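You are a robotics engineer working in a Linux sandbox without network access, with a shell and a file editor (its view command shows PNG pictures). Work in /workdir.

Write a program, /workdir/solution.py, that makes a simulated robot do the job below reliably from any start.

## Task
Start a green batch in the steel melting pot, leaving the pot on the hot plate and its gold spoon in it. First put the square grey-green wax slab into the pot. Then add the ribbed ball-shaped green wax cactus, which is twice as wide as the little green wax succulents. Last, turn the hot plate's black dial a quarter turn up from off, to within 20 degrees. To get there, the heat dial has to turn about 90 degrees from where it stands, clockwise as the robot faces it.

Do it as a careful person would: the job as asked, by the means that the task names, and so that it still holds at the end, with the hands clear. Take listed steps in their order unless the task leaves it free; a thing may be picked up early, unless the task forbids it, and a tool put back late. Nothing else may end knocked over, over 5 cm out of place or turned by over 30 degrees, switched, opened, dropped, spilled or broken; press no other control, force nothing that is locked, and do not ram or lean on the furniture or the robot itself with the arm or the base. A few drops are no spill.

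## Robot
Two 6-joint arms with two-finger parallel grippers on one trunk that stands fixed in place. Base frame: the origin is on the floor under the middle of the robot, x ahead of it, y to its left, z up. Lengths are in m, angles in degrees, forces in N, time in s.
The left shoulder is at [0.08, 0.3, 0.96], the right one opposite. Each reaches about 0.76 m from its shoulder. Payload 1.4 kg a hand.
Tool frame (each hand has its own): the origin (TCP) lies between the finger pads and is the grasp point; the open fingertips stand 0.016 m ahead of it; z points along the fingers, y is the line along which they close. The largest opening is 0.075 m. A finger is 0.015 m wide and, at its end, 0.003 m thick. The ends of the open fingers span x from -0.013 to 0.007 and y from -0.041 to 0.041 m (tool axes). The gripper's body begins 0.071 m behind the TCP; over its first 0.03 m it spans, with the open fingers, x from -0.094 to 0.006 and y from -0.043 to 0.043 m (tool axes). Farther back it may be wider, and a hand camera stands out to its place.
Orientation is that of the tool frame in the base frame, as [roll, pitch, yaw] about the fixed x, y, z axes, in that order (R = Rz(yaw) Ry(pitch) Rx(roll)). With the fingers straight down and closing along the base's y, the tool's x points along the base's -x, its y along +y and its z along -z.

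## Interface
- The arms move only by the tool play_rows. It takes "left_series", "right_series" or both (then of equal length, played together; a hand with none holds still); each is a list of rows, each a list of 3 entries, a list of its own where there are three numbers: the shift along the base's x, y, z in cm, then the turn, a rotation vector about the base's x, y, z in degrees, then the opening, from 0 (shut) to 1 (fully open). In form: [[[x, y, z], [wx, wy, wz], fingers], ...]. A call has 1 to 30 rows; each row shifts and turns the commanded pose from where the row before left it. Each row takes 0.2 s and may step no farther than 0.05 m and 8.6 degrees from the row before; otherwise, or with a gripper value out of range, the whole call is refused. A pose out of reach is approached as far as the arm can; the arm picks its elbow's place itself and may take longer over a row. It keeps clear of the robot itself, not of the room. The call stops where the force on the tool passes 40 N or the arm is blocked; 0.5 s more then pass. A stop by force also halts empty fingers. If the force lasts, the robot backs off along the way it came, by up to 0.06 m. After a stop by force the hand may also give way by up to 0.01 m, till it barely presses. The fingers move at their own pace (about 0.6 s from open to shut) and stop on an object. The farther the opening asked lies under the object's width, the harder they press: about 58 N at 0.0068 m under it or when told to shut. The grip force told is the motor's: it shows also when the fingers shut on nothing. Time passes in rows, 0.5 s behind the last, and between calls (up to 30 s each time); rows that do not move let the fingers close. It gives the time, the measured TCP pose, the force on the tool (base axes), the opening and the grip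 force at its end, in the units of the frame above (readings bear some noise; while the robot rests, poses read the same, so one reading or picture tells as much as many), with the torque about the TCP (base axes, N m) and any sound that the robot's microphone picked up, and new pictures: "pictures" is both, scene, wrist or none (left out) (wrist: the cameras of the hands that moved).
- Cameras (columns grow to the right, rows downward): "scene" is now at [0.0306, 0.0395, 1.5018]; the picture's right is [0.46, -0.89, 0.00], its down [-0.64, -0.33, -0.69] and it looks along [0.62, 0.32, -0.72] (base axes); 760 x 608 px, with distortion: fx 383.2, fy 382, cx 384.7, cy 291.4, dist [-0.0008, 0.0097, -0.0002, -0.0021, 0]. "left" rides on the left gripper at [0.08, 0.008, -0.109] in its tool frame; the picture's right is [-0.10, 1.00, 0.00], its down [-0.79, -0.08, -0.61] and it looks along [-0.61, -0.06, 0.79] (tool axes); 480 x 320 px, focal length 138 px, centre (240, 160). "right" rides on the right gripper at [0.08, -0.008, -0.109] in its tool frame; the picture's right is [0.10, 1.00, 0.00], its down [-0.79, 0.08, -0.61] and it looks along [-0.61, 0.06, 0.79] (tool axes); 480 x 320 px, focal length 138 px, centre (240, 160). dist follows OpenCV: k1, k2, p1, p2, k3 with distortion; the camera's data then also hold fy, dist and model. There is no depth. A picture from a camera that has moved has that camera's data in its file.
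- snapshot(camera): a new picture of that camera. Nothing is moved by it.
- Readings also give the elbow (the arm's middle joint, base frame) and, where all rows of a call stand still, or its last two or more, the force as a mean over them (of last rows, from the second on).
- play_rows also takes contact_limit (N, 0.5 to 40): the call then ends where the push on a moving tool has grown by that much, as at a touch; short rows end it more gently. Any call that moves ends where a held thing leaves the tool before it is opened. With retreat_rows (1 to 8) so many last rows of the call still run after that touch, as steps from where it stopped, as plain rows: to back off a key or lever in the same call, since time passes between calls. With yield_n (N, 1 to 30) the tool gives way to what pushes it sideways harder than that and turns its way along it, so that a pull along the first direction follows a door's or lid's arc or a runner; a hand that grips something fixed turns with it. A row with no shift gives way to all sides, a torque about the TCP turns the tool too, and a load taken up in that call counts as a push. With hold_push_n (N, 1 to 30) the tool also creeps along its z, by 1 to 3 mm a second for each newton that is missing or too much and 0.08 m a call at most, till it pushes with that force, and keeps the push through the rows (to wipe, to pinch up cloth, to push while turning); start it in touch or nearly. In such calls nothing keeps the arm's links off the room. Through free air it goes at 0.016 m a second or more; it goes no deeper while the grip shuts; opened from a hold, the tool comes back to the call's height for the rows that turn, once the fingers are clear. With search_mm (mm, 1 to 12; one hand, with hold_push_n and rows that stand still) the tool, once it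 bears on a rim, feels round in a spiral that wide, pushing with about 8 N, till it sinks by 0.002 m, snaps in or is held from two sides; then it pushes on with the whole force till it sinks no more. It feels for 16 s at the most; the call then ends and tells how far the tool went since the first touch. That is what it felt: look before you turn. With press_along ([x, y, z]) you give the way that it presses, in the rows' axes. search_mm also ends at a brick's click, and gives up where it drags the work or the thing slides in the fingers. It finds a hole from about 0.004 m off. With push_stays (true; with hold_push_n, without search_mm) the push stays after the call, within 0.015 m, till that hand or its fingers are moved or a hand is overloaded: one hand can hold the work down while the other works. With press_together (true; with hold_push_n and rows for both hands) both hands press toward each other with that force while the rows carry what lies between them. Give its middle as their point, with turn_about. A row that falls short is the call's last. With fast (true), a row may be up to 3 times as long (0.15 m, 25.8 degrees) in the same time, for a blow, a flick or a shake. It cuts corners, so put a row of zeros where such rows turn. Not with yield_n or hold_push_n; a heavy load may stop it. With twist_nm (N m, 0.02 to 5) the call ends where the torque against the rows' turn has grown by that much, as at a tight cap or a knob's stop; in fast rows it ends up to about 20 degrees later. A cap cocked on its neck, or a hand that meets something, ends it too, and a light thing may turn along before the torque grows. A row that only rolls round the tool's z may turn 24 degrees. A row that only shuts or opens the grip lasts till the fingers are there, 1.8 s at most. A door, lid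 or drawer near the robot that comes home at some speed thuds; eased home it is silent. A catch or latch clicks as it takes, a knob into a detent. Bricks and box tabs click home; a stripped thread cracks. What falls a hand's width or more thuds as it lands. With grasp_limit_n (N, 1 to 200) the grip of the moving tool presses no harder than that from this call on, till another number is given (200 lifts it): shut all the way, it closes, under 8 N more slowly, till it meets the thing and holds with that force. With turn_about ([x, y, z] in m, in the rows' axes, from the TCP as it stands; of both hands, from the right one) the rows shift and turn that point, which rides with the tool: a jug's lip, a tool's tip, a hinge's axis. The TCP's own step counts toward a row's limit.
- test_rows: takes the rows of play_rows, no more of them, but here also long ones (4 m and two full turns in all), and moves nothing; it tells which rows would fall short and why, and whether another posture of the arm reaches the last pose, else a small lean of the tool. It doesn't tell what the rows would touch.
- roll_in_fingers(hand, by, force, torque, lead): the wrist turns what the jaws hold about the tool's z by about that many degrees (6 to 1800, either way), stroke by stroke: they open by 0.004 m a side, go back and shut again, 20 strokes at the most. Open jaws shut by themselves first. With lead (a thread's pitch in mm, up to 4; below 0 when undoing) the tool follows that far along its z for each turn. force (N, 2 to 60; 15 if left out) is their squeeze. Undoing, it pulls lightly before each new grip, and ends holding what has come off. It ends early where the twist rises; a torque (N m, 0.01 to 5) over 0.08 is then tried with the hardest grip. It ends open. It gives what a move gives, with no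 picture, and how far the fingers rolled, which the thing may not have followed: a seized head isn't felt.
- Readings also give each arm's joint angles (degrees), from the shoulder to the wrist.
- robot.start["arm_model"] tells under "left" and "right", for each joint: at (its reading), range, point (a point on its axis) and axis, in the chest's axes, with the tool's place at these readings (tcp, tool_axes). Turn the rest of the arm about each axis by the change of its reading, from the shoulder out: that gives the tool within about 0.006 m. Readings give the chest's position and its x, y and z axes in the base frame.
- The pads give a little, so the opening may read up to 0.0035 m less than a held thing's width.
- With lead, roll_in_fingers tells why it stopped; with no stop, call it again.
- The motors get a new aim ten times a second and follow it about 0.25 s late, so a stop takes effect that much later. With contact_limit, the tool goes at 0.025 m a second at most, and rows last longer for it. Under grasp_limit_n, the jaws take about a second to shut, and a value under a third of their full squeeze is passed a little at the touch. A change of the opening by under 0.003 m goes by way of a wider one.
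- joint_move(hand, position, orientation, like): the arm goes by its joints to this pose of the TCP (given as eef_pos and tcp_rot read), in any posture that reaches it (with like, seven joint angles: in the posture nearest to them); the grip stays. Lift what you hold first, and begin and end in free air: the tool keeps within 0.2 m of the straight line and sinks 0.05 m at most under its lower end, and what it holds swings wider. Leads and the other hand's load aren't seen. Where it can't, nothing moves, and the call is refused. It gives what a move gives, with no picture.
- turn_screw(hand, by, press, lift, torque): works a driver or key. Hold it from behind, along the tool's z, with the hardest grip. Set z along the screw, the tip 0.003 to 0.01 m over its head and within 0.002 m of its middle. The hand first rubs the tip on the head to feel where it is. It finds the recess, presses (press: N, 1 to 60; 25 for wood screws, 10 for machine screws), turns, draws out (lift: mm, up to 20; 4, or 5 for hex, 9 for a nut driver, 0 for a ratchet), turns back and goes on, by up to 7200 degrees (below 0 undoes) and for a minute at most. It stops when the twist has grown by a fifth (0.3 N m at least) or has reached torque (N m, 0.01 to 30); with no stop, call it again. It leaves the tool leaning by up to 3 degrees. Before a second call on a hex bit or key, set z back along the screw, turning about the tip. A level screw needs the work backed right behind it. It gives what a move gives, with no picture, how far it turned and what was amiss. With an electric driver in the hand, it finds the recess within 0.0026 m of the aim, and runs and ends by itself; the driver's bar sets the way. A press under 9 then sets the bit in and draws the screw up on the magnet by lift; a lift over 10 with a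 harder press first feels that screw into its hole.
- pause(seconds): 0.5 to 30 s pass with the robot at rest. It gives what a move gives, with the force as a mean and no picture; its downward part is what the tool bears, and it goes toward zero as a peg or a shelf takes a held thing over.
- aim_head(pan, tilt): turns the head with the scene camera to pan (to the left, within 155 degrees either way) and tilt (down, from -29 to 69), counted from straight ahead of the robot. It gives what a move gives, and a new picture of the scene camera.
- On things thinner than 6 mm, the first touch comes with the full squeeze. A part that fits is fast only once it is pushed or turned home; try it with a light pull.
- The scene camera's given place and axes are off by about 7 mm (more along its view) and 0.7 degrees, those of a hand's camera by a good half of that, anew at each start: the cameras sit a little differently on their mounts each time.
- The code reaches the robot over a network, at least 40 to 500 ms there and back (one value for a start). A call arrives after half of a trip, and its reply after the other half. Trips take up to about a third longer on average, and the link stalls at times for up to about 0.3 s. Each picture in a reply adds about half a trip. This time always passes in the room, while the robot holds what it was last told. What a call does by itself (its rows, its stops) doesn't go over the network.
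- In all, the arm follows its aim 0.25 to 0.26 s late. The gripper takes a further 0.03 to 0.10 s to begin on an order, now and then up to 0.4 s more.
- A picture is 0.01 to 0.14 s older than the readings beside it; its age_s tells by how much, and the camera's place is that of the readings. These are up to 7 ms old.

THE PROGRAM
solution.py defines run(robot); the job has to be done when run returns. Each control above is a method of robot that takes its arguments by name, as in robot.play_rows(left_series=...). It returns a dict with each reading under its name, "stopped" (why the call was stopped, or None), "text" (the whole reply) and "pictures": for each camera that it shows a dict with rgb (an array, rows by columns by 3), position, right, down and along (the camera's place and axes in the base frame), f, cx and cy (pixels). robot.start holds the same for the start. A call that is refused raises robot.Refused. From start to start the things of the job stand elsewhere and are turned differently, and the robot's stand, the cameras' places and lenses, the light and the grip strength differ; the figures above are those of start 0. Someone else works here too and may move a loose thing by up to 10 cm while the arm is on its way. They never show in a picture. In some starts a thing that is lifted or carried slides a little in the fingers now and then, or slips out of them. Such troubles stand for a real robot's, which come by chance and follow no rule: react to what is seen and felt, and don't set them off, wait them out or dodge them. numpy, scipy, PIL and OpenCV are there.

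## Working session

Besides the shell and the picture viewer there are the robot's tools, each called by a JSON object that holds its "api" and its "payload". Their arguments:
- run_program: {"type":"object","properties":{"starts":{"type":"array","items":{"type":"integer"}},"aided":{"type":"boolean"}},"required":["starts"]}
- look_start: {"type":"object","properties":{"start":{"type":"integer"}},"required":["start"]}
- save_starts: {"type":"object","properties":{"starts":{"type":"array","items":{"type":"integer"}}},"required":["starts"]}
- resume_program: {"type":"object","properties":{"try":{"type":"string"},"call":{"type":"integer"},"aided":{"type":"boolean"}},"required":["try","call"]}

Start 0 reads:
time_s: 0.0
left_eef_pos: [0.3976, 0.3021, 0.8862]
left_tcp_rot: [179.7, 0.2, 179.9]
left_ft_force: [0.6, -0.6, -0.5]
left_torque: [-0.01, -0.01, -0.06]
left_finger_gap: 0.075
left_gripper_force: 0.0
left_joint angles: [-0.2, 26.6, 0.0, 93.1, 60.1, 90.3, -0.3]
left_elbow: [0.1979, 0.3001, 1.196]
right_eef_pos: [0.398, -0.2998, 0.8853]
right_tcp_rot: [-179.7, 0.3, -179.5]
right_ft_force: [-0.4, 0.6, -0.5]
right_torque: [-0.02, 0.02, -0.02]
right_finger_gap: 0.075
right_gripper_force: 0.0
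right_joint angles: [0.2, 26.6, 0.0, 93.2, 59.8, 90.3, -0.2]
right_elbow: [0.1979, -0.2991, 1.1961]
chest position: [0.0001, 0.0003, 0.9599]
chest axes: [[1.0, 0.0, 0.0], [0.0, 1.0, 0.0], [0.0, 0.0, 1.0]]
head pan, tilt: [27.2, 46.0]
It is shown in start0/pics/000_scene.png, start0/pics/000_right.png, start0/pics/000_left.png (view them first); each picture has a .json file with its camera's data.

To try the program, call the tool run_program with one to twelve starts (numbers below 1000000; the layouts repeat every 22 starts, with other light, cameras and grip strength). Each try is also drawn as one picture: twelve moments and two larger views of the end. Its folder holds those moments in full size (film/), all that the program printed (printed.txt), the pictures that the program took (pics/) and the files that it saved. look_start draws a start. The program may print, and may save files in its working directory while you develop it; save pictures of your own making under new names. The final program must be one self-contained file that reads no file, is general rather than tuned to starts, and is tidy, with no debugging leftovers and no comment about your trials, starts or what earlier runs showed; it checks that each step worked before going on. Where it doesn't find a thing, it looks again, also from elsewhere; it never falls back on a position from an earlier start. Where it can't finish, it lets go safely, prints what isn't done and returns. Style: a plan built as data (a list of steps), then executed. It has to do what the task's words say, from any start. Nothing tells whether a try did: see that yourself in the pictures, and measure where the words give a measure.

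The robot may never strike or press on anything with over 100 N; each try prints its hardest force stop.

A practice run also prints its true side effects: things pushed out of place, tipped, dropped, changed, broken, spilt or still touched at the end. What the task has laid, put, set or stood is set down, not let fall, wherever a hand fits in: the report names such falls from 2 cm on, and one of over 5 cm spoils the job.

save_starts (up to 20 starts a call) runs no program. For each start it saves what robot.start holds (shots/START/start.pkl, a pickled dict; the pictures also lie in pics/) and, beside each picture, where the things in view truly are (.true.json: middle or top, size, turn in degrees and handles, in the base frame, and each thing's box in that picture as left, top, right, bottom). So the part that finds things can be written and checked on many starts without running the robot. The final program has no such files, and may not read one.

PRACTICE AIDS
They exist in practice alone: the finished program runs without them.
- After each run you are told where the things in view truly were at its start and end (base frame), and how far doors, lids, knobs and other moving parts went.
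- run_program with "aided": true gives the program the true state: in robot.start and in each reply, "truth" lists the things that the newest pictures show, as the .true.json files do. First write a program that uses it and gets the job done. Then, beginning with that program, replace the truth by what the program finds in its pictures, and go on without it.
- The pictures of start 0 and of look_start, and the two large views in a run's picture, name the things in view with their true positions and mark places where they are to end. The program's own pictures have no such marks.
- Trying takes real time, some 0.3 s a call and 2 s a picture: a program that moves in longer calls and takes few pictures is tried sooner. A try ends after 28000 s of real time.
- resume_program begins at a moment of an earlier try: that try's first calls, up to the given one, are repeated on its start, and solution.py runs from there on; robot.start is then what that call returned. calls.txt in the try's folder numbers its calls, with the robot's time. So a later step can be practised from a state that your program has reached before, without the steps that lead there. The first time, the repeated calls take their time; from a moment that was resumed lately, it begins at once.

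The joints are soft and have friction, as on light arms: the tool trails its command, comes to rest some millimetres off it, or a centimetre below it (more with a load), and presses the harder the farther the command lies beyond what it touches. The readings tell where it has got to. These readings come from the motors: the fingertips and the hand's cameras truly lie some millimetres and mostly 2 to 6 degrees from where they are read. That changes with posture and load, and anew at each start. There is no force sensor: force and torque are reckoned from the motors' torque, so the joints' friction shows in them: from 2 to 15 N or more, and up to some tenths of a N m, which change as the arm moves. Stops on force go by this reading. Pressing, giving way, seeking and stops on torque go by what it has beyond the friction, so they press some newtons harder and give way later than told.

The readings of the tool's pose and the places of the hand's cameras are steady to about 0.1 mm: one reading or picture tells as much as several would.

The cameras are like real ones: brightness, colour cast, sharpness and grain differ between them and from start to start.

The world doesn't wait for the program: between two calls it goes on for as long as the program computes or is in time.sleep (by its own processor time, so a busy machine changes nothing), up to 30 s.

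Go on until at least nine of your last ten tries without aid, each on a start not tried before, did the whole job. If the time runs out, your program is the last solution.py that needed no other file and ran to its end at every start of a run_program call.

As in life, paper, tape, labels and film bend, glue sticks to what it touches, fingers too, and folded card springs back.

```bash
cd /workdir; ls -laR . | head -50; cat start0/pics/*.json; nproc; free -g; python3 -c "import cv2, scipy, numpy; print(cv2.__version__, scipy.__version__, numpy.__version__)"; pip list 2>/dev/null
```

```text
.:
total 16
drwxr-xr-x  4 agent agent 4096 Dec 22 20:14 .
drwxr-xr-x 22 root  root  4096 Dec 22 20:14 ..
drwxr-xr-x  2 agent agent 4096 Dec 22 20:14 pics
drwxr-xr-x  3 agent agent 4096 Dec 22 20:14 start0

./pics:
total 8
drwxr-xr-x 2 agent agent 4096 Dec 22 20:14 .
drwxr-xr-x 4 agent agent 4096 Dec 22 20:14 ..

./start0:
total 12
drwxr-xr-x 3 agent agent 4096 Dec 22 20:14 .
drwxr-xr-x 4 agent agent 4096 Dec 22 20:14 ..
drwxr-xr-x 2 agent agent 4096 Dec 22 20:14 pics

./start0/pics:
total 1172
drwxr-xr-x 2 agent agent   4096 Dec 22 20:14 .
drwxr-xr-x 3 agent agent   4096 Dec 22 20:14 ..
-rw-r--r-- 1 agent agent    198 Jan  1  1970 000_left.json
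-rw-r--r-- 1 agent agent 272992 Jan  1  1970 000_left.png
-rw-r--r-- 1 agent agent    197 Jan  1  1970 000_right.json
-rw-r--r-- 1 agent agent 225591 Jan  1  1970 000_right.png
-rw-r--r-- 1 agent agent    277 Jan  1  1970 000_scene.json
-rw-r--r-- 1 agent agent 675345 Jan  1  1970 000_scene.png
{"position": [0.3178, 0.3098, 0.9951], "right": [0.0996, 0.9951, 0.0058], "down": [0.7838, -0.082, 0.6155], "along": [0.6129, -0.0568, -0.7881], "f": 137.5, "cx": 240.0, "cy": 160.0, "age_s": 0.074}{"position": [0.3176, -0.3081, 0.994], "right": [-0.1053, 0.9944, -0.0071], "down": [0.782, 0.0872, 0.6172], "along": [0.6143, 0.0594, -0.7868], "f": 137.5, "cx": 240.0, "cy": 160.0, "age_s": 0.09}{"position": [0.0306, 0.0395, 1.5018], "right": [0.4577, -0.8891, 0.0], "down": [-0.6395, -0.3293, -0.6947], "along": [0.6177, 0.318, -0.7193], "f": 383.2, "cx": 384.7, "cy": 291.4, "fy": 382.0, "dist": [-0.0008, 0.0097, -0.0002, -0.0021, 0], "model": "radial", "age_s": 0.082}2
               total        used        free      shared  buff/cache   available
Mem:               3           0           3           0           0           3
Swap:              0           0           0
4.12.0 1.16.1 2.3.5
```

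View /workdir/start0/pics/000_scene.png

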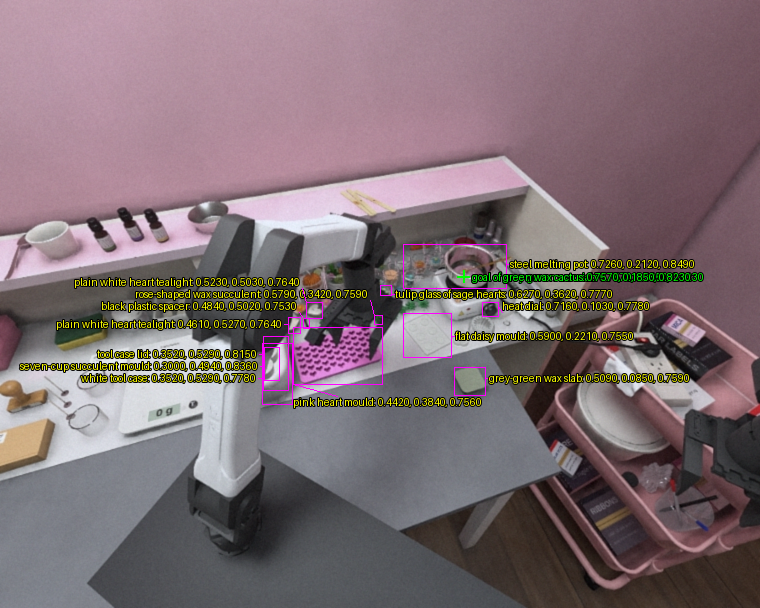

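View /workdir/start0/pics/000_left.png

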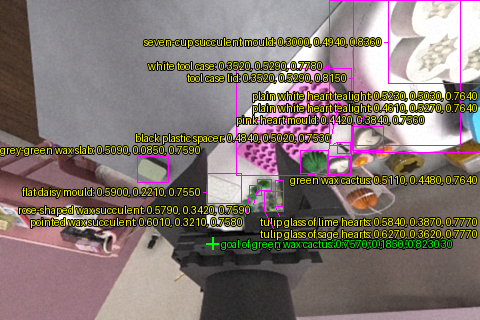

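View /workdir/start0/pics/000_right.png

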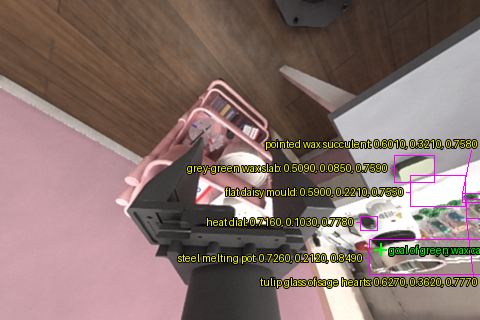

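{"api": "save_starts", "payload": {"starts": [0,1,2,3,4,5,6,7,8,9,10,11,12,13,14,15,16,17,18,19]}}

```text
shots/0: start.pkl, pics/000_scene.true.json, pics/000_right.true.json, pics/000_left.true.json
shots/1: start.pkl, pics/000_scene.true.json, pics/000_right.true.json, pics/000_left.true.json
shots/2: start.pkl, pics/000_scene.true.json, pics/000_right.true.json, pics/000_left.true.json
shots/3: start.pkl, pics/000_scene.true.json, pics/000_right.true.json, pics/000_left.true.json
shots/4: start.pkl, pics/000_scene.true.json, pics/000_right.true.json, pics/000_left.true.json
shots/5: start.pkl, pics/000_scene.true.json, pics/000_right.true.json, pics/000_left.true.json
shots/6: start.pkl, pics/000_scene.true.json, pics/000_right.true.json, pics/000_left.true.json
shots/7: start.pkl, pics/000_scene.true.json, pics/000_right.true.json, pics/000_left.true.json
shots/8: start.pkl, pics/000_scene.true.json, pics/000_right.true.json, pics/000_left.true.json
shots/9: start.pkl, pics/000_scene.true.json, pics/000_right.true.json, pics/000_left.true.json
shots/10: start.pkl, pics/000_scene.true.json, pics/000_right.true.json, pics/000_left.true.json
shots/11: start.pkl, pics/000_scene.true.json, pics/000_right.true.json, pics/000_left.true.json
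shots/12: start.pkl, pics/000_scene.true.json, pics/000_right.true.json, pics/000_left.true.json
shots/13: start.pkl, pics/000_scene.true.json, pics/000_right.true.json, pics/000_left.true.json
shots/14: start.pkl, pics/000_scene.true.json, pics/000_right.true.json, pics/000_left.true.json
shots/15: start.pkl, pics/000_scene.true.json, pics/000_right.true.json, pics/000_left.true.json
shots/16: start.pkl, pics/000_scene.true.json, pics/000_right.true.json, pics/000_left.true.json
shots/17: start.pkl, pics/000_scene.true.json, pics/000_right.true.json, pics/000_left.true.json
shots/18: start.pkl, pics/000_scene.true.json, pics/000_right.true.json, pics/000_left.true.json
shots/19: start.pkl, pics/000_scene.true.json, pics/000_right.true.json, pics/000_left.true.json
```

{"api": "save_starts", "payload": {"starts": [20,21,22,23]}}

```text
shots/20: start.pkl, pics/000_scene.true.json, pics/000_right.true.json, pics/000_left.true.json
shots/21: start.pkl, pics/000_scene.true.json, pics/000_right.true.json, pics/000_left.true.json
shots/22: start.pkl, pics/000_scene.true.json, pics/000_right.true.json, pics/000_left.true.json
shots/23: start.pkl, pics/000_scene.true.json, pics/000_right.true.json, pics/000_left.true.json
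```

```bash
cd /workdir; ls -R shots/0; cat shots/0/pics/000_scene.true.json; echo; cat shots/0/pics/000_left.true.json; python3 -c "
import pickle
d=pickle.load(open('shots/0/start.pkl','rb'))
for k,v in d.items():
    if k=='pictures':
        for c,p in v.items(): print(c,{a:(b if a!='rgb' else b.shape) for a,b in p.items()})
    else: print(k,':',v)
"
```

```text
shots/0:
pics
start.pkl

shots/0/pics:
000_left.json
000_left.png
000_left.true.json
000_right.json
000_right.png
000_right.true.json
000_scene.json
000_scene.png
000_scene.true.json
{"time_s": 0.0, "things": [{"name": "grey-green wax slab", "centre": [0.509, 0.085, 0.759], "size": [0.056, 0.056, 0.019], "yaw": -45.0, "tilt": 0, "foot_top_z": [0.75, 0.769], "box": [454, 367, 485, 395]}, {"name": "steel melting pot", "centre": [0.726, 0.212, 0.849], "size": [0.272, 0.127, 0.066], "yaw": -43.0, "tilt": 0, "foot_top_z": [0.816, 0.882], "handles": [[0.668, 0.266, 0.877]], "box": [403, 244, 506, 288]}, {"name": "green wax cactus", "centre": [0.511, 0.448, 0.764], "size": [0.052, 0.052, 0.028], "yaw": -37.0, "tilt": 0, "foot_top_z": [0.75, 0.778]}, {"name": "heat dial", "centre": [0.716, 0.103, 0.778], "handles": [[0.714, 0.101, 0.778]], "moves": "turns", "axis": [0.71, 0.71, 0.0], "pivot": [0.722, 0.109, 0.778], "now": 0.0, "shut_open": [0.0, 252.0], "box": [482, 302, 498, 316]}, {"name": "pink heart mould", "centre": [0.442, 0.384, 0.756], "size": [0.189, 0.11, 0.012], "yaw": -42.0, "tilt": 0, "foot_top_z": [0.75, 0.761], "box": [293, 327, 382, 384]}, {"name": "seven-cup succulent mould", "centre": [0.3, 0.494, 0.836], "size": [0.116, 0.106, 0.024], "yaw": -35.0, "tilt": 0, "foot_top_z": [0.824, 0.848], "box": [264, 347, 279, 380]}, {"name": "rose-shaped wax succulent", "centre": [0.579, 0.342, 0.759], "size":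 [0.03, 0.029, 0.017], "yaw": -45.0, "tilt": 0, "foot_top_z": [0.75, 0.767], "box": [374, 315, 382, 324]}, {"name": "tulip glass of lime hearts", "centre": [0.584, 0.387, 0.777], "size": [0.044, 0.041, 0.054], "yaw": 6.0, "tilt": 0, "foot_top_z": [0.75, 0.804]}, {"name": "tool case lid", "centre": [0.352, 0.529, 0.815], "handles": [[0.393, 0.488, 0.814]], "moves": "turns", "axis": [-0.71, -0.71, 0.0], "pivot": [0.311, 0.57, 0.807], "now": -0.0, "shut_open": [0.0, 100.0], "box": [263, 336, 288, 390]}, {"name": "pointed wax succulent", "centre": [0.601, 0.321, 0.758], "size": [0.03, 0.028, 0.016], "yaw": -45.0, "tilt": 0, "foot_top_z": [0.75, 0.766]}, {"name": "flat daisy mould", "centre": [0.59, 0.221, 0.755], "size": [0.075, 0.107, 0.01], "yaw": -32.0, "tilt": 0, "foot_top_z": [0.75, 0.76], "box": [403, 313, 451, 357]}, {"name": "black plastic spacer", "centre": [0.484, 0.502, 0.753], "size": [0.03, 0.008, 0.006], "yaw": -129.0, "tilt": 0, "foot_top_z": [0.75, 0.755], "box": [303, 318, 309, 328]}, {"name": "white tool case", "centre": [0.352, 0.529, 0.778], "size": [0.112, 0.215, 0.056], "yaw": -45.0, "tilt": 0, "foot_top_z": [0.75, 0.806], "box": [262, 343, 292, 404]}, {"name": "tulip glass of sage hearts", "centre": [0.627, 0.362, 0.777], "size": [0.044, 0.041, 0.054], "yaw": -11.0, "tilt": 0, "foot_top_z": [0.75, 0.804], "box": [380, 285, 391, 295]}, {"name": "plain white heart tealight", "centre": [0.461, 0.527, 0.764], "size": [0.039, 0.043, 0.028], "yaw": -45.0, "tilt": 0, "foot_top_z": [0.75, 0.778], "box": [288, 317, 300, 333]}, {"name": "plain white heart tealight", "centre": [0.523, 0.503, 0.764], "size": [0.037, 0.039, 0.028], "yaw": -45.0, "tilt": 0, "foot_top_z": [0.75, 0.778], "box": [306, 302, 322, 318]}]}
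{"time_s": 0.0, "things": [{"name": "grey-green wax slab", "centre": [0.509, 0.085, 0.759], "size": [0.056, 0.056, 0.019], "yaw": -45.0, "tilt": 0, "foot_top_z": [0.75, 0.769], "box": [137, 156, 168, 182]}, {"name": "steel melting pot", "centre": [0.726, 0.212, 0.849], "size": [0.272, 0.127, 0.066], "yaw": -43.0, "tilt": 0, "foot_top_z": [0.816, 0.882], "handles": [[0.668, 0.266, 0.877]]}, {"name": "green wax cactus", "centre": [0.511, 0.448, 0.764], "size": [0.052, 0.052, 0.028], "yaw": -37.0, "tilt": 0, "foot_top_z": [0.75, 0.778], "box": [300, 150, 328, 173]}, {"name": "heat dial", "centre": [0.716, 0.103, 0.778], "handles": [[0.714, 0.101, 0.778]], "moves": "turns", "axis": [0.71, 0.71, 0.0], "pivot": [0.722, 0.109, 0.778], "now": 0.0, "shut_open": [0.0, 252.0]}, {"name": "pink heart mould", "centre": [0.442, 0.384, 0.756], "size": [0.189, 0.11, 0.012], "yaw": -42.0, "tilt": 0, "foot_top_z": [0.75, 0.761], "box": [236, 68, 351, 175]}, {"name": "seven-cup succulent mould", "centre": [0.3, 0.494, 0.836], "size": [0.116, 0.106, 0.024], "yaw": -35.0, "tilt": 0, "foot_top_z": [0.824, 0.848], "box": [388, 0, 480, 83]}, {"name": "rose-shaped wax succulent", "centre": [0.579, 0.342, 0.759], "size": [0.03, 0.029, 0.017], "yaw": -45.0, "tilt": 0, "foot_top_z": [0.75, 0.767], "box": [257, 179, 271, 190]}, {"name": "tulip glass of lime hearts", "centre": [0.584, 0.387, 0.777], "size": [0.044, 0.041, 0.054], "yaw": 6.0, "tilt": 0, "foot_top_z": [0.75, 0.804], "box": [275, 180, 283, 206]}, {"name": "tool case lid", "centre": [0.352, 0.529, 0.815], "handles": [[0.393, 0.488, 0.814]], "moves": "turns", "axis": [-0.71, -0.71, 0.0], "pivot": [0.311, 0.57, 0.807], "now": -0.0, "shut_open": [0.0, 100.0], "box": [353, 0, 480, 152]}, {"name": "pointed wax succulent", "centre": [0.601, 0.321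, 0.758], "size": [0.03, 0.028, 0.016], "yaw": -45.0, "tilt": 0, "foot_top_z": [0.75, 0.766], "box": [249, 185, 261, 195]}, {"name": "flat daisy mould", "centre": [0.59, 0.221, 0.755], "size": [0.075, 0.107, 0.01], "yaw": -32.0, "tilt": 0, "foot_top_z": [0.75, 0.76], "box": [207, 173, 241, 203]}, {"name": "black plastic spacer", "centre": [0.484, 0.502, 0.753], "size": [0.03, 0.008, 0.006], "yaw": -129.0, "tilt": 0, "foot_top_z": [0.75, 0.755], "box": [337, 142, 350, 153]}, {"name": "white tool case", "centre": [0.352, 0.529, 0.778], "size": [0.112, 0.215, 0.056], "yaw": -45.0, "tilt": 0, "foot_top_z": [0.75, 0.806], "box": [329, 0, 460, 145]}, {"name": "tulip glass of sage hearts", "centre": [0.627, 0.362, 0.777], "size": [0.044, 0.041, 0.054], "yaw": -11.0, "tilt": 0, "foot_top_z": [0.75, 0.804], "box": [264, 191, 283, 211]}, {"name": "plain white heart tealight", "centre": [0.461, 0.527, 0.764], "size": [0.039, 0.043, 0.028], "yaw": -45.0, "tilt": 0, "foot_top_z": [0.75, 0.778], "box": [352, 126, 383, 150]}, {"name": "plain white heart tealight", "centre": [0.523, 0.503, 0.764], "size": [0.037, 0.039, 0.028], "yaw": -45.0, "tilt": 0, "foot_top_z": [0.75, 0.778], "box": [327, 156, 350, 174]}]}stopped : None
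text : time_s: 0.0
left_eef_pos: [0.3976, 0.3021, 0.8862]
left_tcp_rot: [179.7, 0.2, 179.9]
left_ft_force: [0.6, -0.6, -0.5]
left_torque: [-0.01, -0.01, -0.06]
left_finger_gap: 0.075
left_gripper_force: 0.0
left_joint angles: [-0.2, 26.6, 0.0, 93.1, 60.1, 90.3, -0.3]
left_elbow: [0.1979, 0.3001, 1.196]
right_eef_pos: [0.398, -0.2998, 0.8853]
right_tcp_rot: [-179.7, 0.3, -179.5]
right_ft_force: [-0.4, 0.6, -0.5]
right_torque: [-0.02, 0.02, -0.02]
right_finger_gap: 0.075
right_gripper_force: 0.0
right_joint angles: [0.2, 26.6, 0.0, 93.2, 59.8, 90.3, -0.2]
right_elbow: [0.1979, -0.2991, 1.1961]
chest position: [0.0001, 0.0003, 0.9599]
chest axes: [[1.0, 0.0, 0.0], [0.0, 1.0, 0.0], [0.0, 0.0, 1.0]]
head pan, tilt: [27.2, 46.0]
time_s : 0.0
left_eef_pos : [0.3976, 0.3021, 0.8862]
left_tcp_rot : [179.7, 0.2, 179.9]
left_ft_force : [0.6, -0.6, -0.5]
left_torque : [-0.01, -0.01, -0.06]
left_finger_gap : 0.075
left_gripper_force : 0.0
left_joint angles : [-0.2, 26.6, 0.0, 93.1, 60.1, 90.3, -0.3]
left_elbow : [0.1979, 0.3001, 1.196]
right_eef_pos : [0.398, -0.2998, 0.8853]
right_tcp_rot : [-179.7, 0.3, -179.5]
right_ft_force : [-0.4, 0.6, -0.5]
right_torque : [-0.02, 0.02, -0.02]
right_finger_gap : 0.075
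right_gripper_force : 0.0
right_joint angles : [0.2, 26.6, 0.0, 93.2, 59.8, 90.3, -0.2]
right_elbow : [0.1979, -0.2991, 1.1961]
chest position : [0.0001, 0.0003, 0.9599]
chest axes : [[1.0, 0.0, 0.0], [0.0, 1.0, 0.0], [0.0, 0.0, 1.0]]
head pan, tilt : [27.2, 46.0]
scene {'position': array([0.0306, 0.0395, 1.5018]), 'right': array([ 0.4577, -0.8891,  0.    ]), 'down': array([-0.6395, -0.3293, -0.6947]), 'along': array([ 0.6177,  0.318 , -0.7193]), 'f': 383.2, 'cx': 384.7, 'cy': 291.4, 'fy': 382.0, 'dist': array([-0.0008,  0.0097, -0.0002, -0.0021,  0.    ]), 'model': 'radial', 'age_s': 0.082, 'rgb': (608, 760, 3)}
right {'position': array([ 0.3176, -0.3081,  0.994 ]), 'right': array([-0.1053,  0.9944, -0.0071]), 'down': array([0.782 , 0.0872, 0.6172]), 'along': array([ 0.6143,  0.0594, -0.7868]), 'f': 137.5, 'cx': 240.0, 'cy': 160.0, 'age_s': 0.09, 'rgb': (320, 480, 3)}
left {'position': array([0.3178, 0.3098, 0.9951]), 'right': array([0.0996, 0.9951, 0.0058]), 'down': array([ 0.7838, -0.082 ,  0.6155]), 'along': array([ 0.6129, -0.0568, -0.7881]), 'f': 137.5, 'cx': 240.0, 'cy': 160.0, 'age_s': 0.074, 'rgb': (320, 480, 3)}
arm_model : {'left': {'at': [-0.18, 26.63, 0.0, 93.08, 60.11, 90.33, -0.28], 'range': [[-148.0, 173.0], [-88.0, 118.0], [0.0, 0.0], [2.0, 175.0], [-88.0, 88.0], [2.0, 178.0], [-118.0, 118.0]], 'point': [[0.06, 0.3, -0.0409], [0.08, 0.3, 0.0], [0.08, 0.3, 0.0], [0.1983, 0.3004, 0.236], [0.4409, 0.3012, 0.1667], [0.4806, 0.3013, 0.0928], [0.4412, 0.3014, 0.0574]], 'axis': [[0.0, 0.0, -1.0], [-0.0031, 1.0, 0.0], [0.0, 0.0, 0.0], [-0.0031, 1.0, 0.0], [-0.0031, 1.0, 0.0], [1.0, 0.0031, 0.003], [-0.003, -0.0057, 1.0]], 'slides': [False, False, False, False, False, False, False], 'tcp': [0.3976, 0.3022, -0.0738], 'tool_axes': [[-1.0, 0.0017, -0.003], [0.0017,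 1.0, 0.0058], [0.003, 0.0057, -1.0]]}, 'right': {'at': [0.22, 26.63, 0.0, 93.24, 59.81, 90.34, -0.25], 'range': [[-148.0, 173.0], [-88.0, 118.0], [0.0, 0.0], [2.0, 175.0], [-88.0, 88.0], [2.0, 178.0], [-118.0, 118.0]], 'point': [[0.06, -0.3, -0.0409], [0.08, -0.2999, 0.0], [0.08, -0.2999, 0.0], [0.1983, -0.2995, 0.236], [0.4407, -0.2985, 0.166], [0.4806, -0.2984, 0.0922], [0.4413, -0.2988, 0.0567]], 'axis': [[0.0, 0.0, 1.0], [-0.0038, 1.0, 0.0], [0.0, 0.0, 0.0], [-0.0038, 1.0, 0.0], [-0.0038, 1.0, 0.0], [-1.0, -0.0038, -0.0055], [0.0055, -0.006, -1.0]], 'slides': [False, False, False, False, False, False, False], 'tcp': [0.398, -0.2999, -0.0746], 'tool_axes': [[-1.0, -0.0081, -0.0054], [-0.0081, 1.0, -0.006], [0.0055, -0.006, -1.0]]}}
```

```bash
cd /workdir; cat > tab.py <<'E'
import json,pickle,numpy as np
for s in range(24):
    T={}
    for c in ['scene','left','right']:
        for t in json.load(open(f'shots/{s}/pics/000_{c}.true.json'))['things']:
            T[t['name']]=t
    d=pickle.load(open(f'shots/{s}/start.pkl','rb'))
    o=f"{s:2d} "
    for n in ['grey-green wax slab','green wax cactus','steel melting pot']:
        t=T.get(n)
        o+= f"{t['centre']} {t['yaw']:5.0f} | " if t else 'None | '
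    t=T.get('heat dial')
    o+= f"{t['centre']} {t['axis']} {t['now']}" if t else 'None'
    print(o, d['head pan, tilt'], d['left_eef_pos'])
E
python3 tab.py
python3 - <<'E'
from PIL import Image
for k in range(4):
    im=Image.new('RGB',(760*3,608*2))
    for i in range(6):
        im.paste(Image.open(f'/workdir/shots/{k*6+i}/pics/000_scene.png'),(760*(i%3),608*(i//3)))
    im.save(f'/tmp/m{k}.png')
E
```

```text
 0 [0.509, 0.085, 0.759]   -45 | [0.511, 0.448, 0.764]   -37 | [0.726, 0.212, 0.849]   -43 | [0.716, 0.103, 0.778] [0.71, 0.71, 0.0] 0.0 [27.2, 46.0] [0.3976, 0.3021, 0.8862]
 1 [0.403, 0.12, 0.759]   -45 | [0.405, 0.483, 0.764]   -37 | [0.62, 0.248, 0.849]   -43 | [0.61, 0.138, 0.778] [0.71, 0.71, 0.0] 0.0 [16.6, 50.0] [0.3971, 0.3006, 0.885]
 2 [0.438, 0.085, 0.759]   -45 | [0.44, 0.448, 0.764]   -37 | [0.656, 0.212, 0.849]   -43 | [0.645, 0.103, 0.778] [0.71, 0.71, 0.0] 0.0 [22.1, 46.0] [0.3955, 0.3001, 0.8881]
 3 [0.474, 0.049, 0.759]   -45 | [0.476, 0.412, 0.764]   -37 | [0.691, 0.177, 0.849]   -43 | [0.68, 0.067, 0.778] [0.71, 0.71, 0.0] 0.0 [16.0, 47.4] [0.3981, 0.3003, 0.8855]
 4 [0.384, 0.009, 0.759]  -136 | [0.44, 0.448, 0.764]   -37 | [0.684, 0.187, 0.849]   -36 | [0.645, 0.103, 0.778] [0.71, 0.71, 0.0] 0.0 [10.7, 53.5] [0.3993, 0.3007, 0.886]
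 5 [0.438, 0.085, 0.759]   -45 | [0.44, 0.448, 0.764]   -37 | [0.656, 0.212, 0.849]   -43 | [0.645, 0.103, 0.778] [0.71, 0.71, 0.0] 0.0 [14.9, 54.4] [0.3986, 0.3002, 0.886]
 6 [0.474, 0.12, 0.759]   -45 | [0.476, 0.483, 0.764]   -37 | [0.691, 0.248, 0.849]   -43 | [0.68, 0.138, 0.778] [0.71, 0.71, 0.0] 0.0 [7.5, 48.0] [0.3977, 0.2974, 0.8849]
 7 [0.438, 0.085, 0.759]   -45 | [0.44, 0.448, 0.764]   -37 | [0.656, 0.212, 0.849]   -43 | [0.645, 0.103, 0.778] [0.71, 0.71, 0.0] 0.0 [38.3, 59.9] [0.3987, 0.3011, 0.8842]
 8 [0.474, 0.049, 0.759]   -45 | [0.476, 0.412, 0.764]   -37 | [0.691, 0.177, 0.849]   -43 | [0.68, 0.067, 0.778] [0.71, 0.71, 0.0] 0.0 [8.3, 42.1] [0.3957, 0.3029, 0.8886]
 9 [0.474, 0.049, 0.759]   -45 | [0.476, 0.412, 0.764]   -37 | [0.691, 0.177, 0.849]   -43 | [0.68, 0.067, 0.778] [0.71, 0.71, 0.0] 0.0 [31.7, 43.6] [0.3968, 0.2979, 0.8853]
10 [0.438, 0.085, 0.759]   -45 | [0.44, 0.448, 0.764]   -37 | [0.656, 0.212, 0.849]   -43 | [0.645, 0.103, 0.778] [0.71, 0.71, 0.0] 0.0 [9.9, 53.5] [0.3946, 0.2993, 0.887]
11 [0.403, 0.12, 0.759]   -45 | [0.405, 0.483, 0.764]   -37 | [0.62, 0.248, 0.849]   -43 | [0.61, 0.138, 0.778] [0.71, 0.71, 0.0] 0.0 [41.1, 60.8] [0.3972, 0.3028, 0.8859]
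12 [0.509, 0.085, 0.759]   -45 | [0.511, 0.448, 0.764]   -37 | [0.726, 0.212, 0.849]   -43 | [0.716, 0.103, 0.778] [0.71, 0.71, 0.0] 0.0 [34.1, 51.5] [0.3971, 0.2998, 0.8853]
13 [0.474, 0.12, 0.759]   -45 | [0.476, 0.483, 0.764]   -37 | [0.691, 0.248, 0.849]   -43 | [0.68, 0.138, 0.778] [0.71, 0.71, 0.0] 0.0 [26.7, 51.2] [0.3978, 0.2998, 0.885]
14 [0.378, 0.103, 0.759]    60 | [0.405, 0.483, 0.764]   -37 | [0.621, 0.236, 0.849]    27 | [0.61, 0.138, 0.778] [0.71, 0.71, 0.0] 0.0 [34.3, 56.7] [0.3968, 0.3028, 0.886]
15 [0.509, 0.085, 0.759]   -45 | [0.511, 0.448, 0.764]   -37 | [0.726, 0.212, 0.849]   -43 | [0.716, 0.103, 0.778] [0.71, 0.71, 0.0] 0.0 [28.1, 47.0] [0.3939, 0.2976, 0.8906]
16 [0.325, 0.054, 0.759]   147 | [0.405, 0.483, 0.764]   -37 | [0.634, 0.236, 0.849]    -5 | [0.61, 0.138, 0.778] [0.71, 0.71, 0.0] 0.0 [23.9, 56.2] [0.3991, 0.2992, 0.8847]
17 [0.381, 0.185, 0.759]   169 | [0.44, 0.589, 0.764]   -37 | [0.667, 0.345, 0.849]    -1 | [0.645, 0.244, 0.778] [0.71, 0.71, 0.0] 0.0 [17.4, 48.7] [0.3981, 0.2973, 0.8971]
18 [0.509, 0.085, 0.759]   -45 | [0.511, 0.448, 0.764]   -37 | [0.726, 0.212, 0.849]   -43 | [0.716, 0.103, 0.778] [0.71, 0.71, 0.0] 0.0 [25.3, 51.6] [0.3966, 0.3032, 0.8852]
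19 [0.334, 0.233, 0.759]   -50 | [0.44, 0.589, 0.764]   -37 | [0.681, 0.329, 0.849]   -51 | [0.645, 0.244, 0.778] [0.71, 0.71, 0.0] 0.0 [38.1, 51.3] [0.3987, 0.3019, 0.886]
20 [0.438, 0.156, 0.759]   -45 | [0.44, 0.518, 0.764]   -37 | [0.656, 0.283, 0.849]   -43 | [0.645, 0.173, 0.778] [0.71, 0.71, 0.0] 0.0 [20.8, 52.5] [0.3982, 0.3005, 0.8838]
21 [0.474, 0.12, 0.759]   -45 | [0.476, 0.483, 0.764]   -37 | [0.691, 0.248, 0.849]   -43 | [0.68, 0.138, 0.778] [0.71, 0.71, 0.0] 0.0 [7.2, 54.9] [0.3991, 0.2997, 0.8855]
22 [0.509, 0.085, 0.759]   -45 | [0.511, 0.448, 0.764]   -37 | [0.726, 0.212, 0.849]   -43 | [0.716, 0.103, 0.778] [0.71, 0.71, 0.0] 0.0 [23.5, 42.7] [0.3977, 0.3023, 0.885]
23 [0.403, 0.12, 0.759]   -45 | [0.405, 0.483, 0.764]   -37 | [0.62, 0.248, 0.849]   -43 | [0.61, 0.138, 0.778] [0.71, 0.71, 0.0] 0.0 [36.7, 47.5] [0.3974, 0.3008, 0.8856]
```

View /tmp/m0.png

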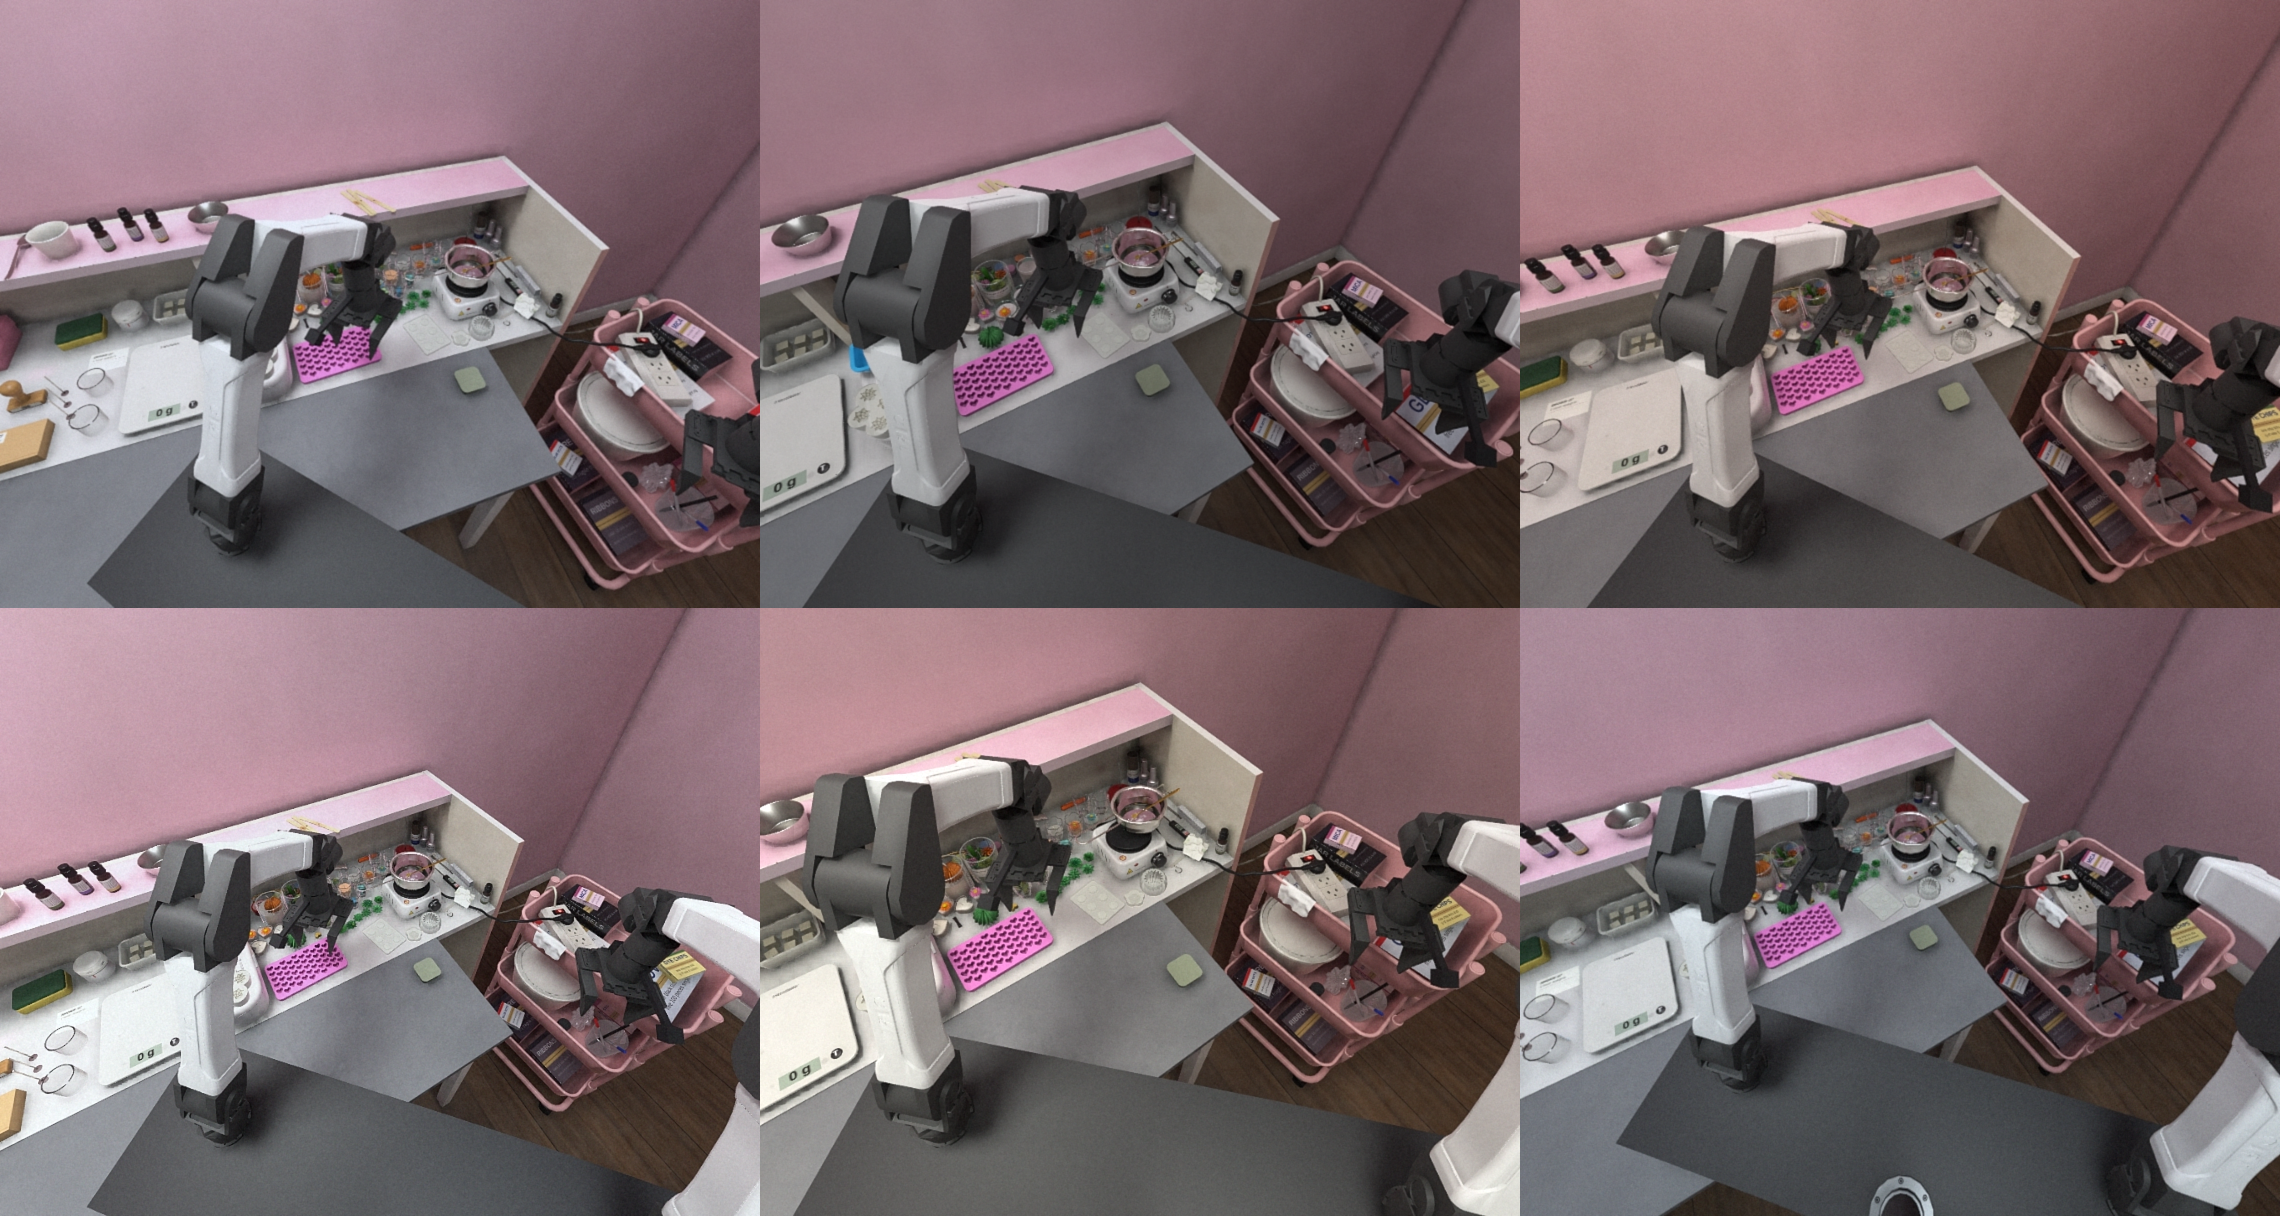

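```bash
cd /workdir; cat > lib.py <<'E'
import json,pickle,numpy as np,cv2
def truth(s):
    T={}
    for c in ['scene','left','right']:
        for t in json.load(open(f'/workdir/shots/{s}/pics/000_{c}.true.json'))['things']:
            T[t['name']]=t
    return T
def start(s): return pickle.load(open(f'/workdir/shots/{s}/start.pkl','rb'))
def proj(p,X):
    X=np.atleast_2d(np.array(X,float))-np.array(p['position'])
    x=X@np.array(p['right']);y=X@np.array(p['down']);z=X@np.array(p['along'])
    x=x/z;y=y/z
    if 'dist' in p:
        k1,k2,p1,p2,k3=p['dist'];r=x*x+y*y;g=1+k1*r+k2*r*r+k3*r**3
        x,y=x*g+2*p1*x*y+p2*(r+2*x*x),y*g+p1*(r+2*y*y)+2*p2*x*y
    return np.stack([p['cx']+p['f']*x,p['cy']+p.get('fy',p['f'])*y],1)
def crop(p,X,h=60,k=5):
    u,v=proj(p,X)[0]
    M=np.array([[k,0,k*(h-u)],[0,k,k*(h-v)]],float)
    return cv2.warpAffine(p['rgb'],M,(2*h*k,2*h*k),flags=cv2.INTER_CUBIC)
def grid(ims,n):
    ims=list(ims)
    while len(ims)%n: ims.append(np.zeros_like(ims[0]))
    return np.vstack([np.hstack(ims[i:i+n]) for i in range(0,len(ims),n)])
def save(f,im): cv2.imwrite(f,np.ascontiguousarray(im[...,::-1]))
def loadpic(f):
    p=json.load(open(f.replace('.png','.json')))
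    p={k:(np.array(v) if isinstance(v,list) else v) for k,v in p.items()}
    p['rgb']=cv2.imread(f)[...,::-1].copy()
    return p
E
python3 - <<'E'
from lib import *
ims=[]
for s in [1,4,14,16,17,19]:
    T=truth(s);p=start(s)['pictures']['scene']
    c=np.array(T['heat dial']['centre'])+[0.02,0.07,0.03]
    ims.append(crop(p,c,65,5))
    print(s,T['steel melting pot'],p['f'],p['position'])
save('/tmp/a.png',grid(ims,3))
names=set()
for s in range(24): names|=set(truth(s))
print(names)
E
```

```text
1 {'name': 'steel melting pot', 'centre': [0.62, 0.248, 0.849], 'size': [0.272, 0.127, 0.066], 'yaw': -43.0, 'tilt': 0, 'foot_top_z': [0.816, 0.882], 'handles': [[0.562, 0.301, 0.877]], 'box': [397, 225, 480, 265]} 402.0 [0.0328 0.0234 1.4958]
4 {'name': 'steel melting pot', 'centre': [0.684, 0.187, 0.849], 'size': [0.272, 0.127, 0.066], 'yaw': -36.0, 'tilt': 0, 'foot_top_z': [0.816, 0.882], 'handles': [[0.619, 0.233, 0.877]], 'box': [358, 237, 480, 275]} 401.5 [0.0312 0.0145 1.491 ]
14 {'name': 'steel melting pot', 'centre': [0.621, 0.236, 0.849], 'size': [0.272, 0.127, 0.066], 'yaw': 27.0, 'tilt': 0, 'foot_top_z': [0.816, 0.882], 'handles': [[0.551, 0.2, 0.877]], 'box': [420, 227, 480, 267]} 394.5 [0.0158 0.0422 1.4867]
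16 {'name': 'steel melting pot', 'centre': [0.634, 0.236, 0.849], 'size': [0.272, 0.127, 0.066], 'yaw': -5.0, 'tilt': 0, 'foot_top_z': [0.816, 0.882], 'handles': [[0.555, 0.243, 0.877]], 'box': [371, 233, 480, 270]} 381.3 [0.0229 0.0306 1.4873]
17 {'name': 'steel melting pot', 'centre': [0.667, 0.345, 0.849], 'size': [0.272, 0.127, 0.066], 'yaw': -1.0, 'tilt': 0, 'foot_top_z': [0.816, 0.882], 'handles': [[0.588, 0.346, 0.877]], 'box': [444, 246, 480, 286]} 326.9 [0.0338 0.025  1.4978]
19 {'name': 'steel melting pot', 'centre': [0.681, 0.329, 0.849], 'size': [0.272, 0.127, 0.066], 'yaw': -51.0, 'tilt': 0, 'foot_top_z': [0.816, 0.882], 'handles': [[0.631, 0.39, 0.877]], 'box': [421, 249, 480, 290]} 296.9 [0.0176 0.0499 1.494 ]
{'tool case lid', 'dye chips box', 'small flower mould', 'plump-leaved wax succulent', 'rose-shaped wax succulent', 'ochre wax heart', 'plain white heart tealight', 'tulip glass of sage hearts', 'heat dial', 'seven-cup succulent mould', 'white tissue', 'bead-leaved wax succulent', 'white tool case', 'tulip glass of lime hearts', 'flat daisy mould', 'gloves box', 'steel melting pot', 'sage wax heart', 'lime wax heart', 'pointed wax succulent', 'green wax cactus', 'cactus mould', 'orange daisy glass candle', 'black plastic spacer', 'grey-green wax slab', 'pink heart mould'}
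```

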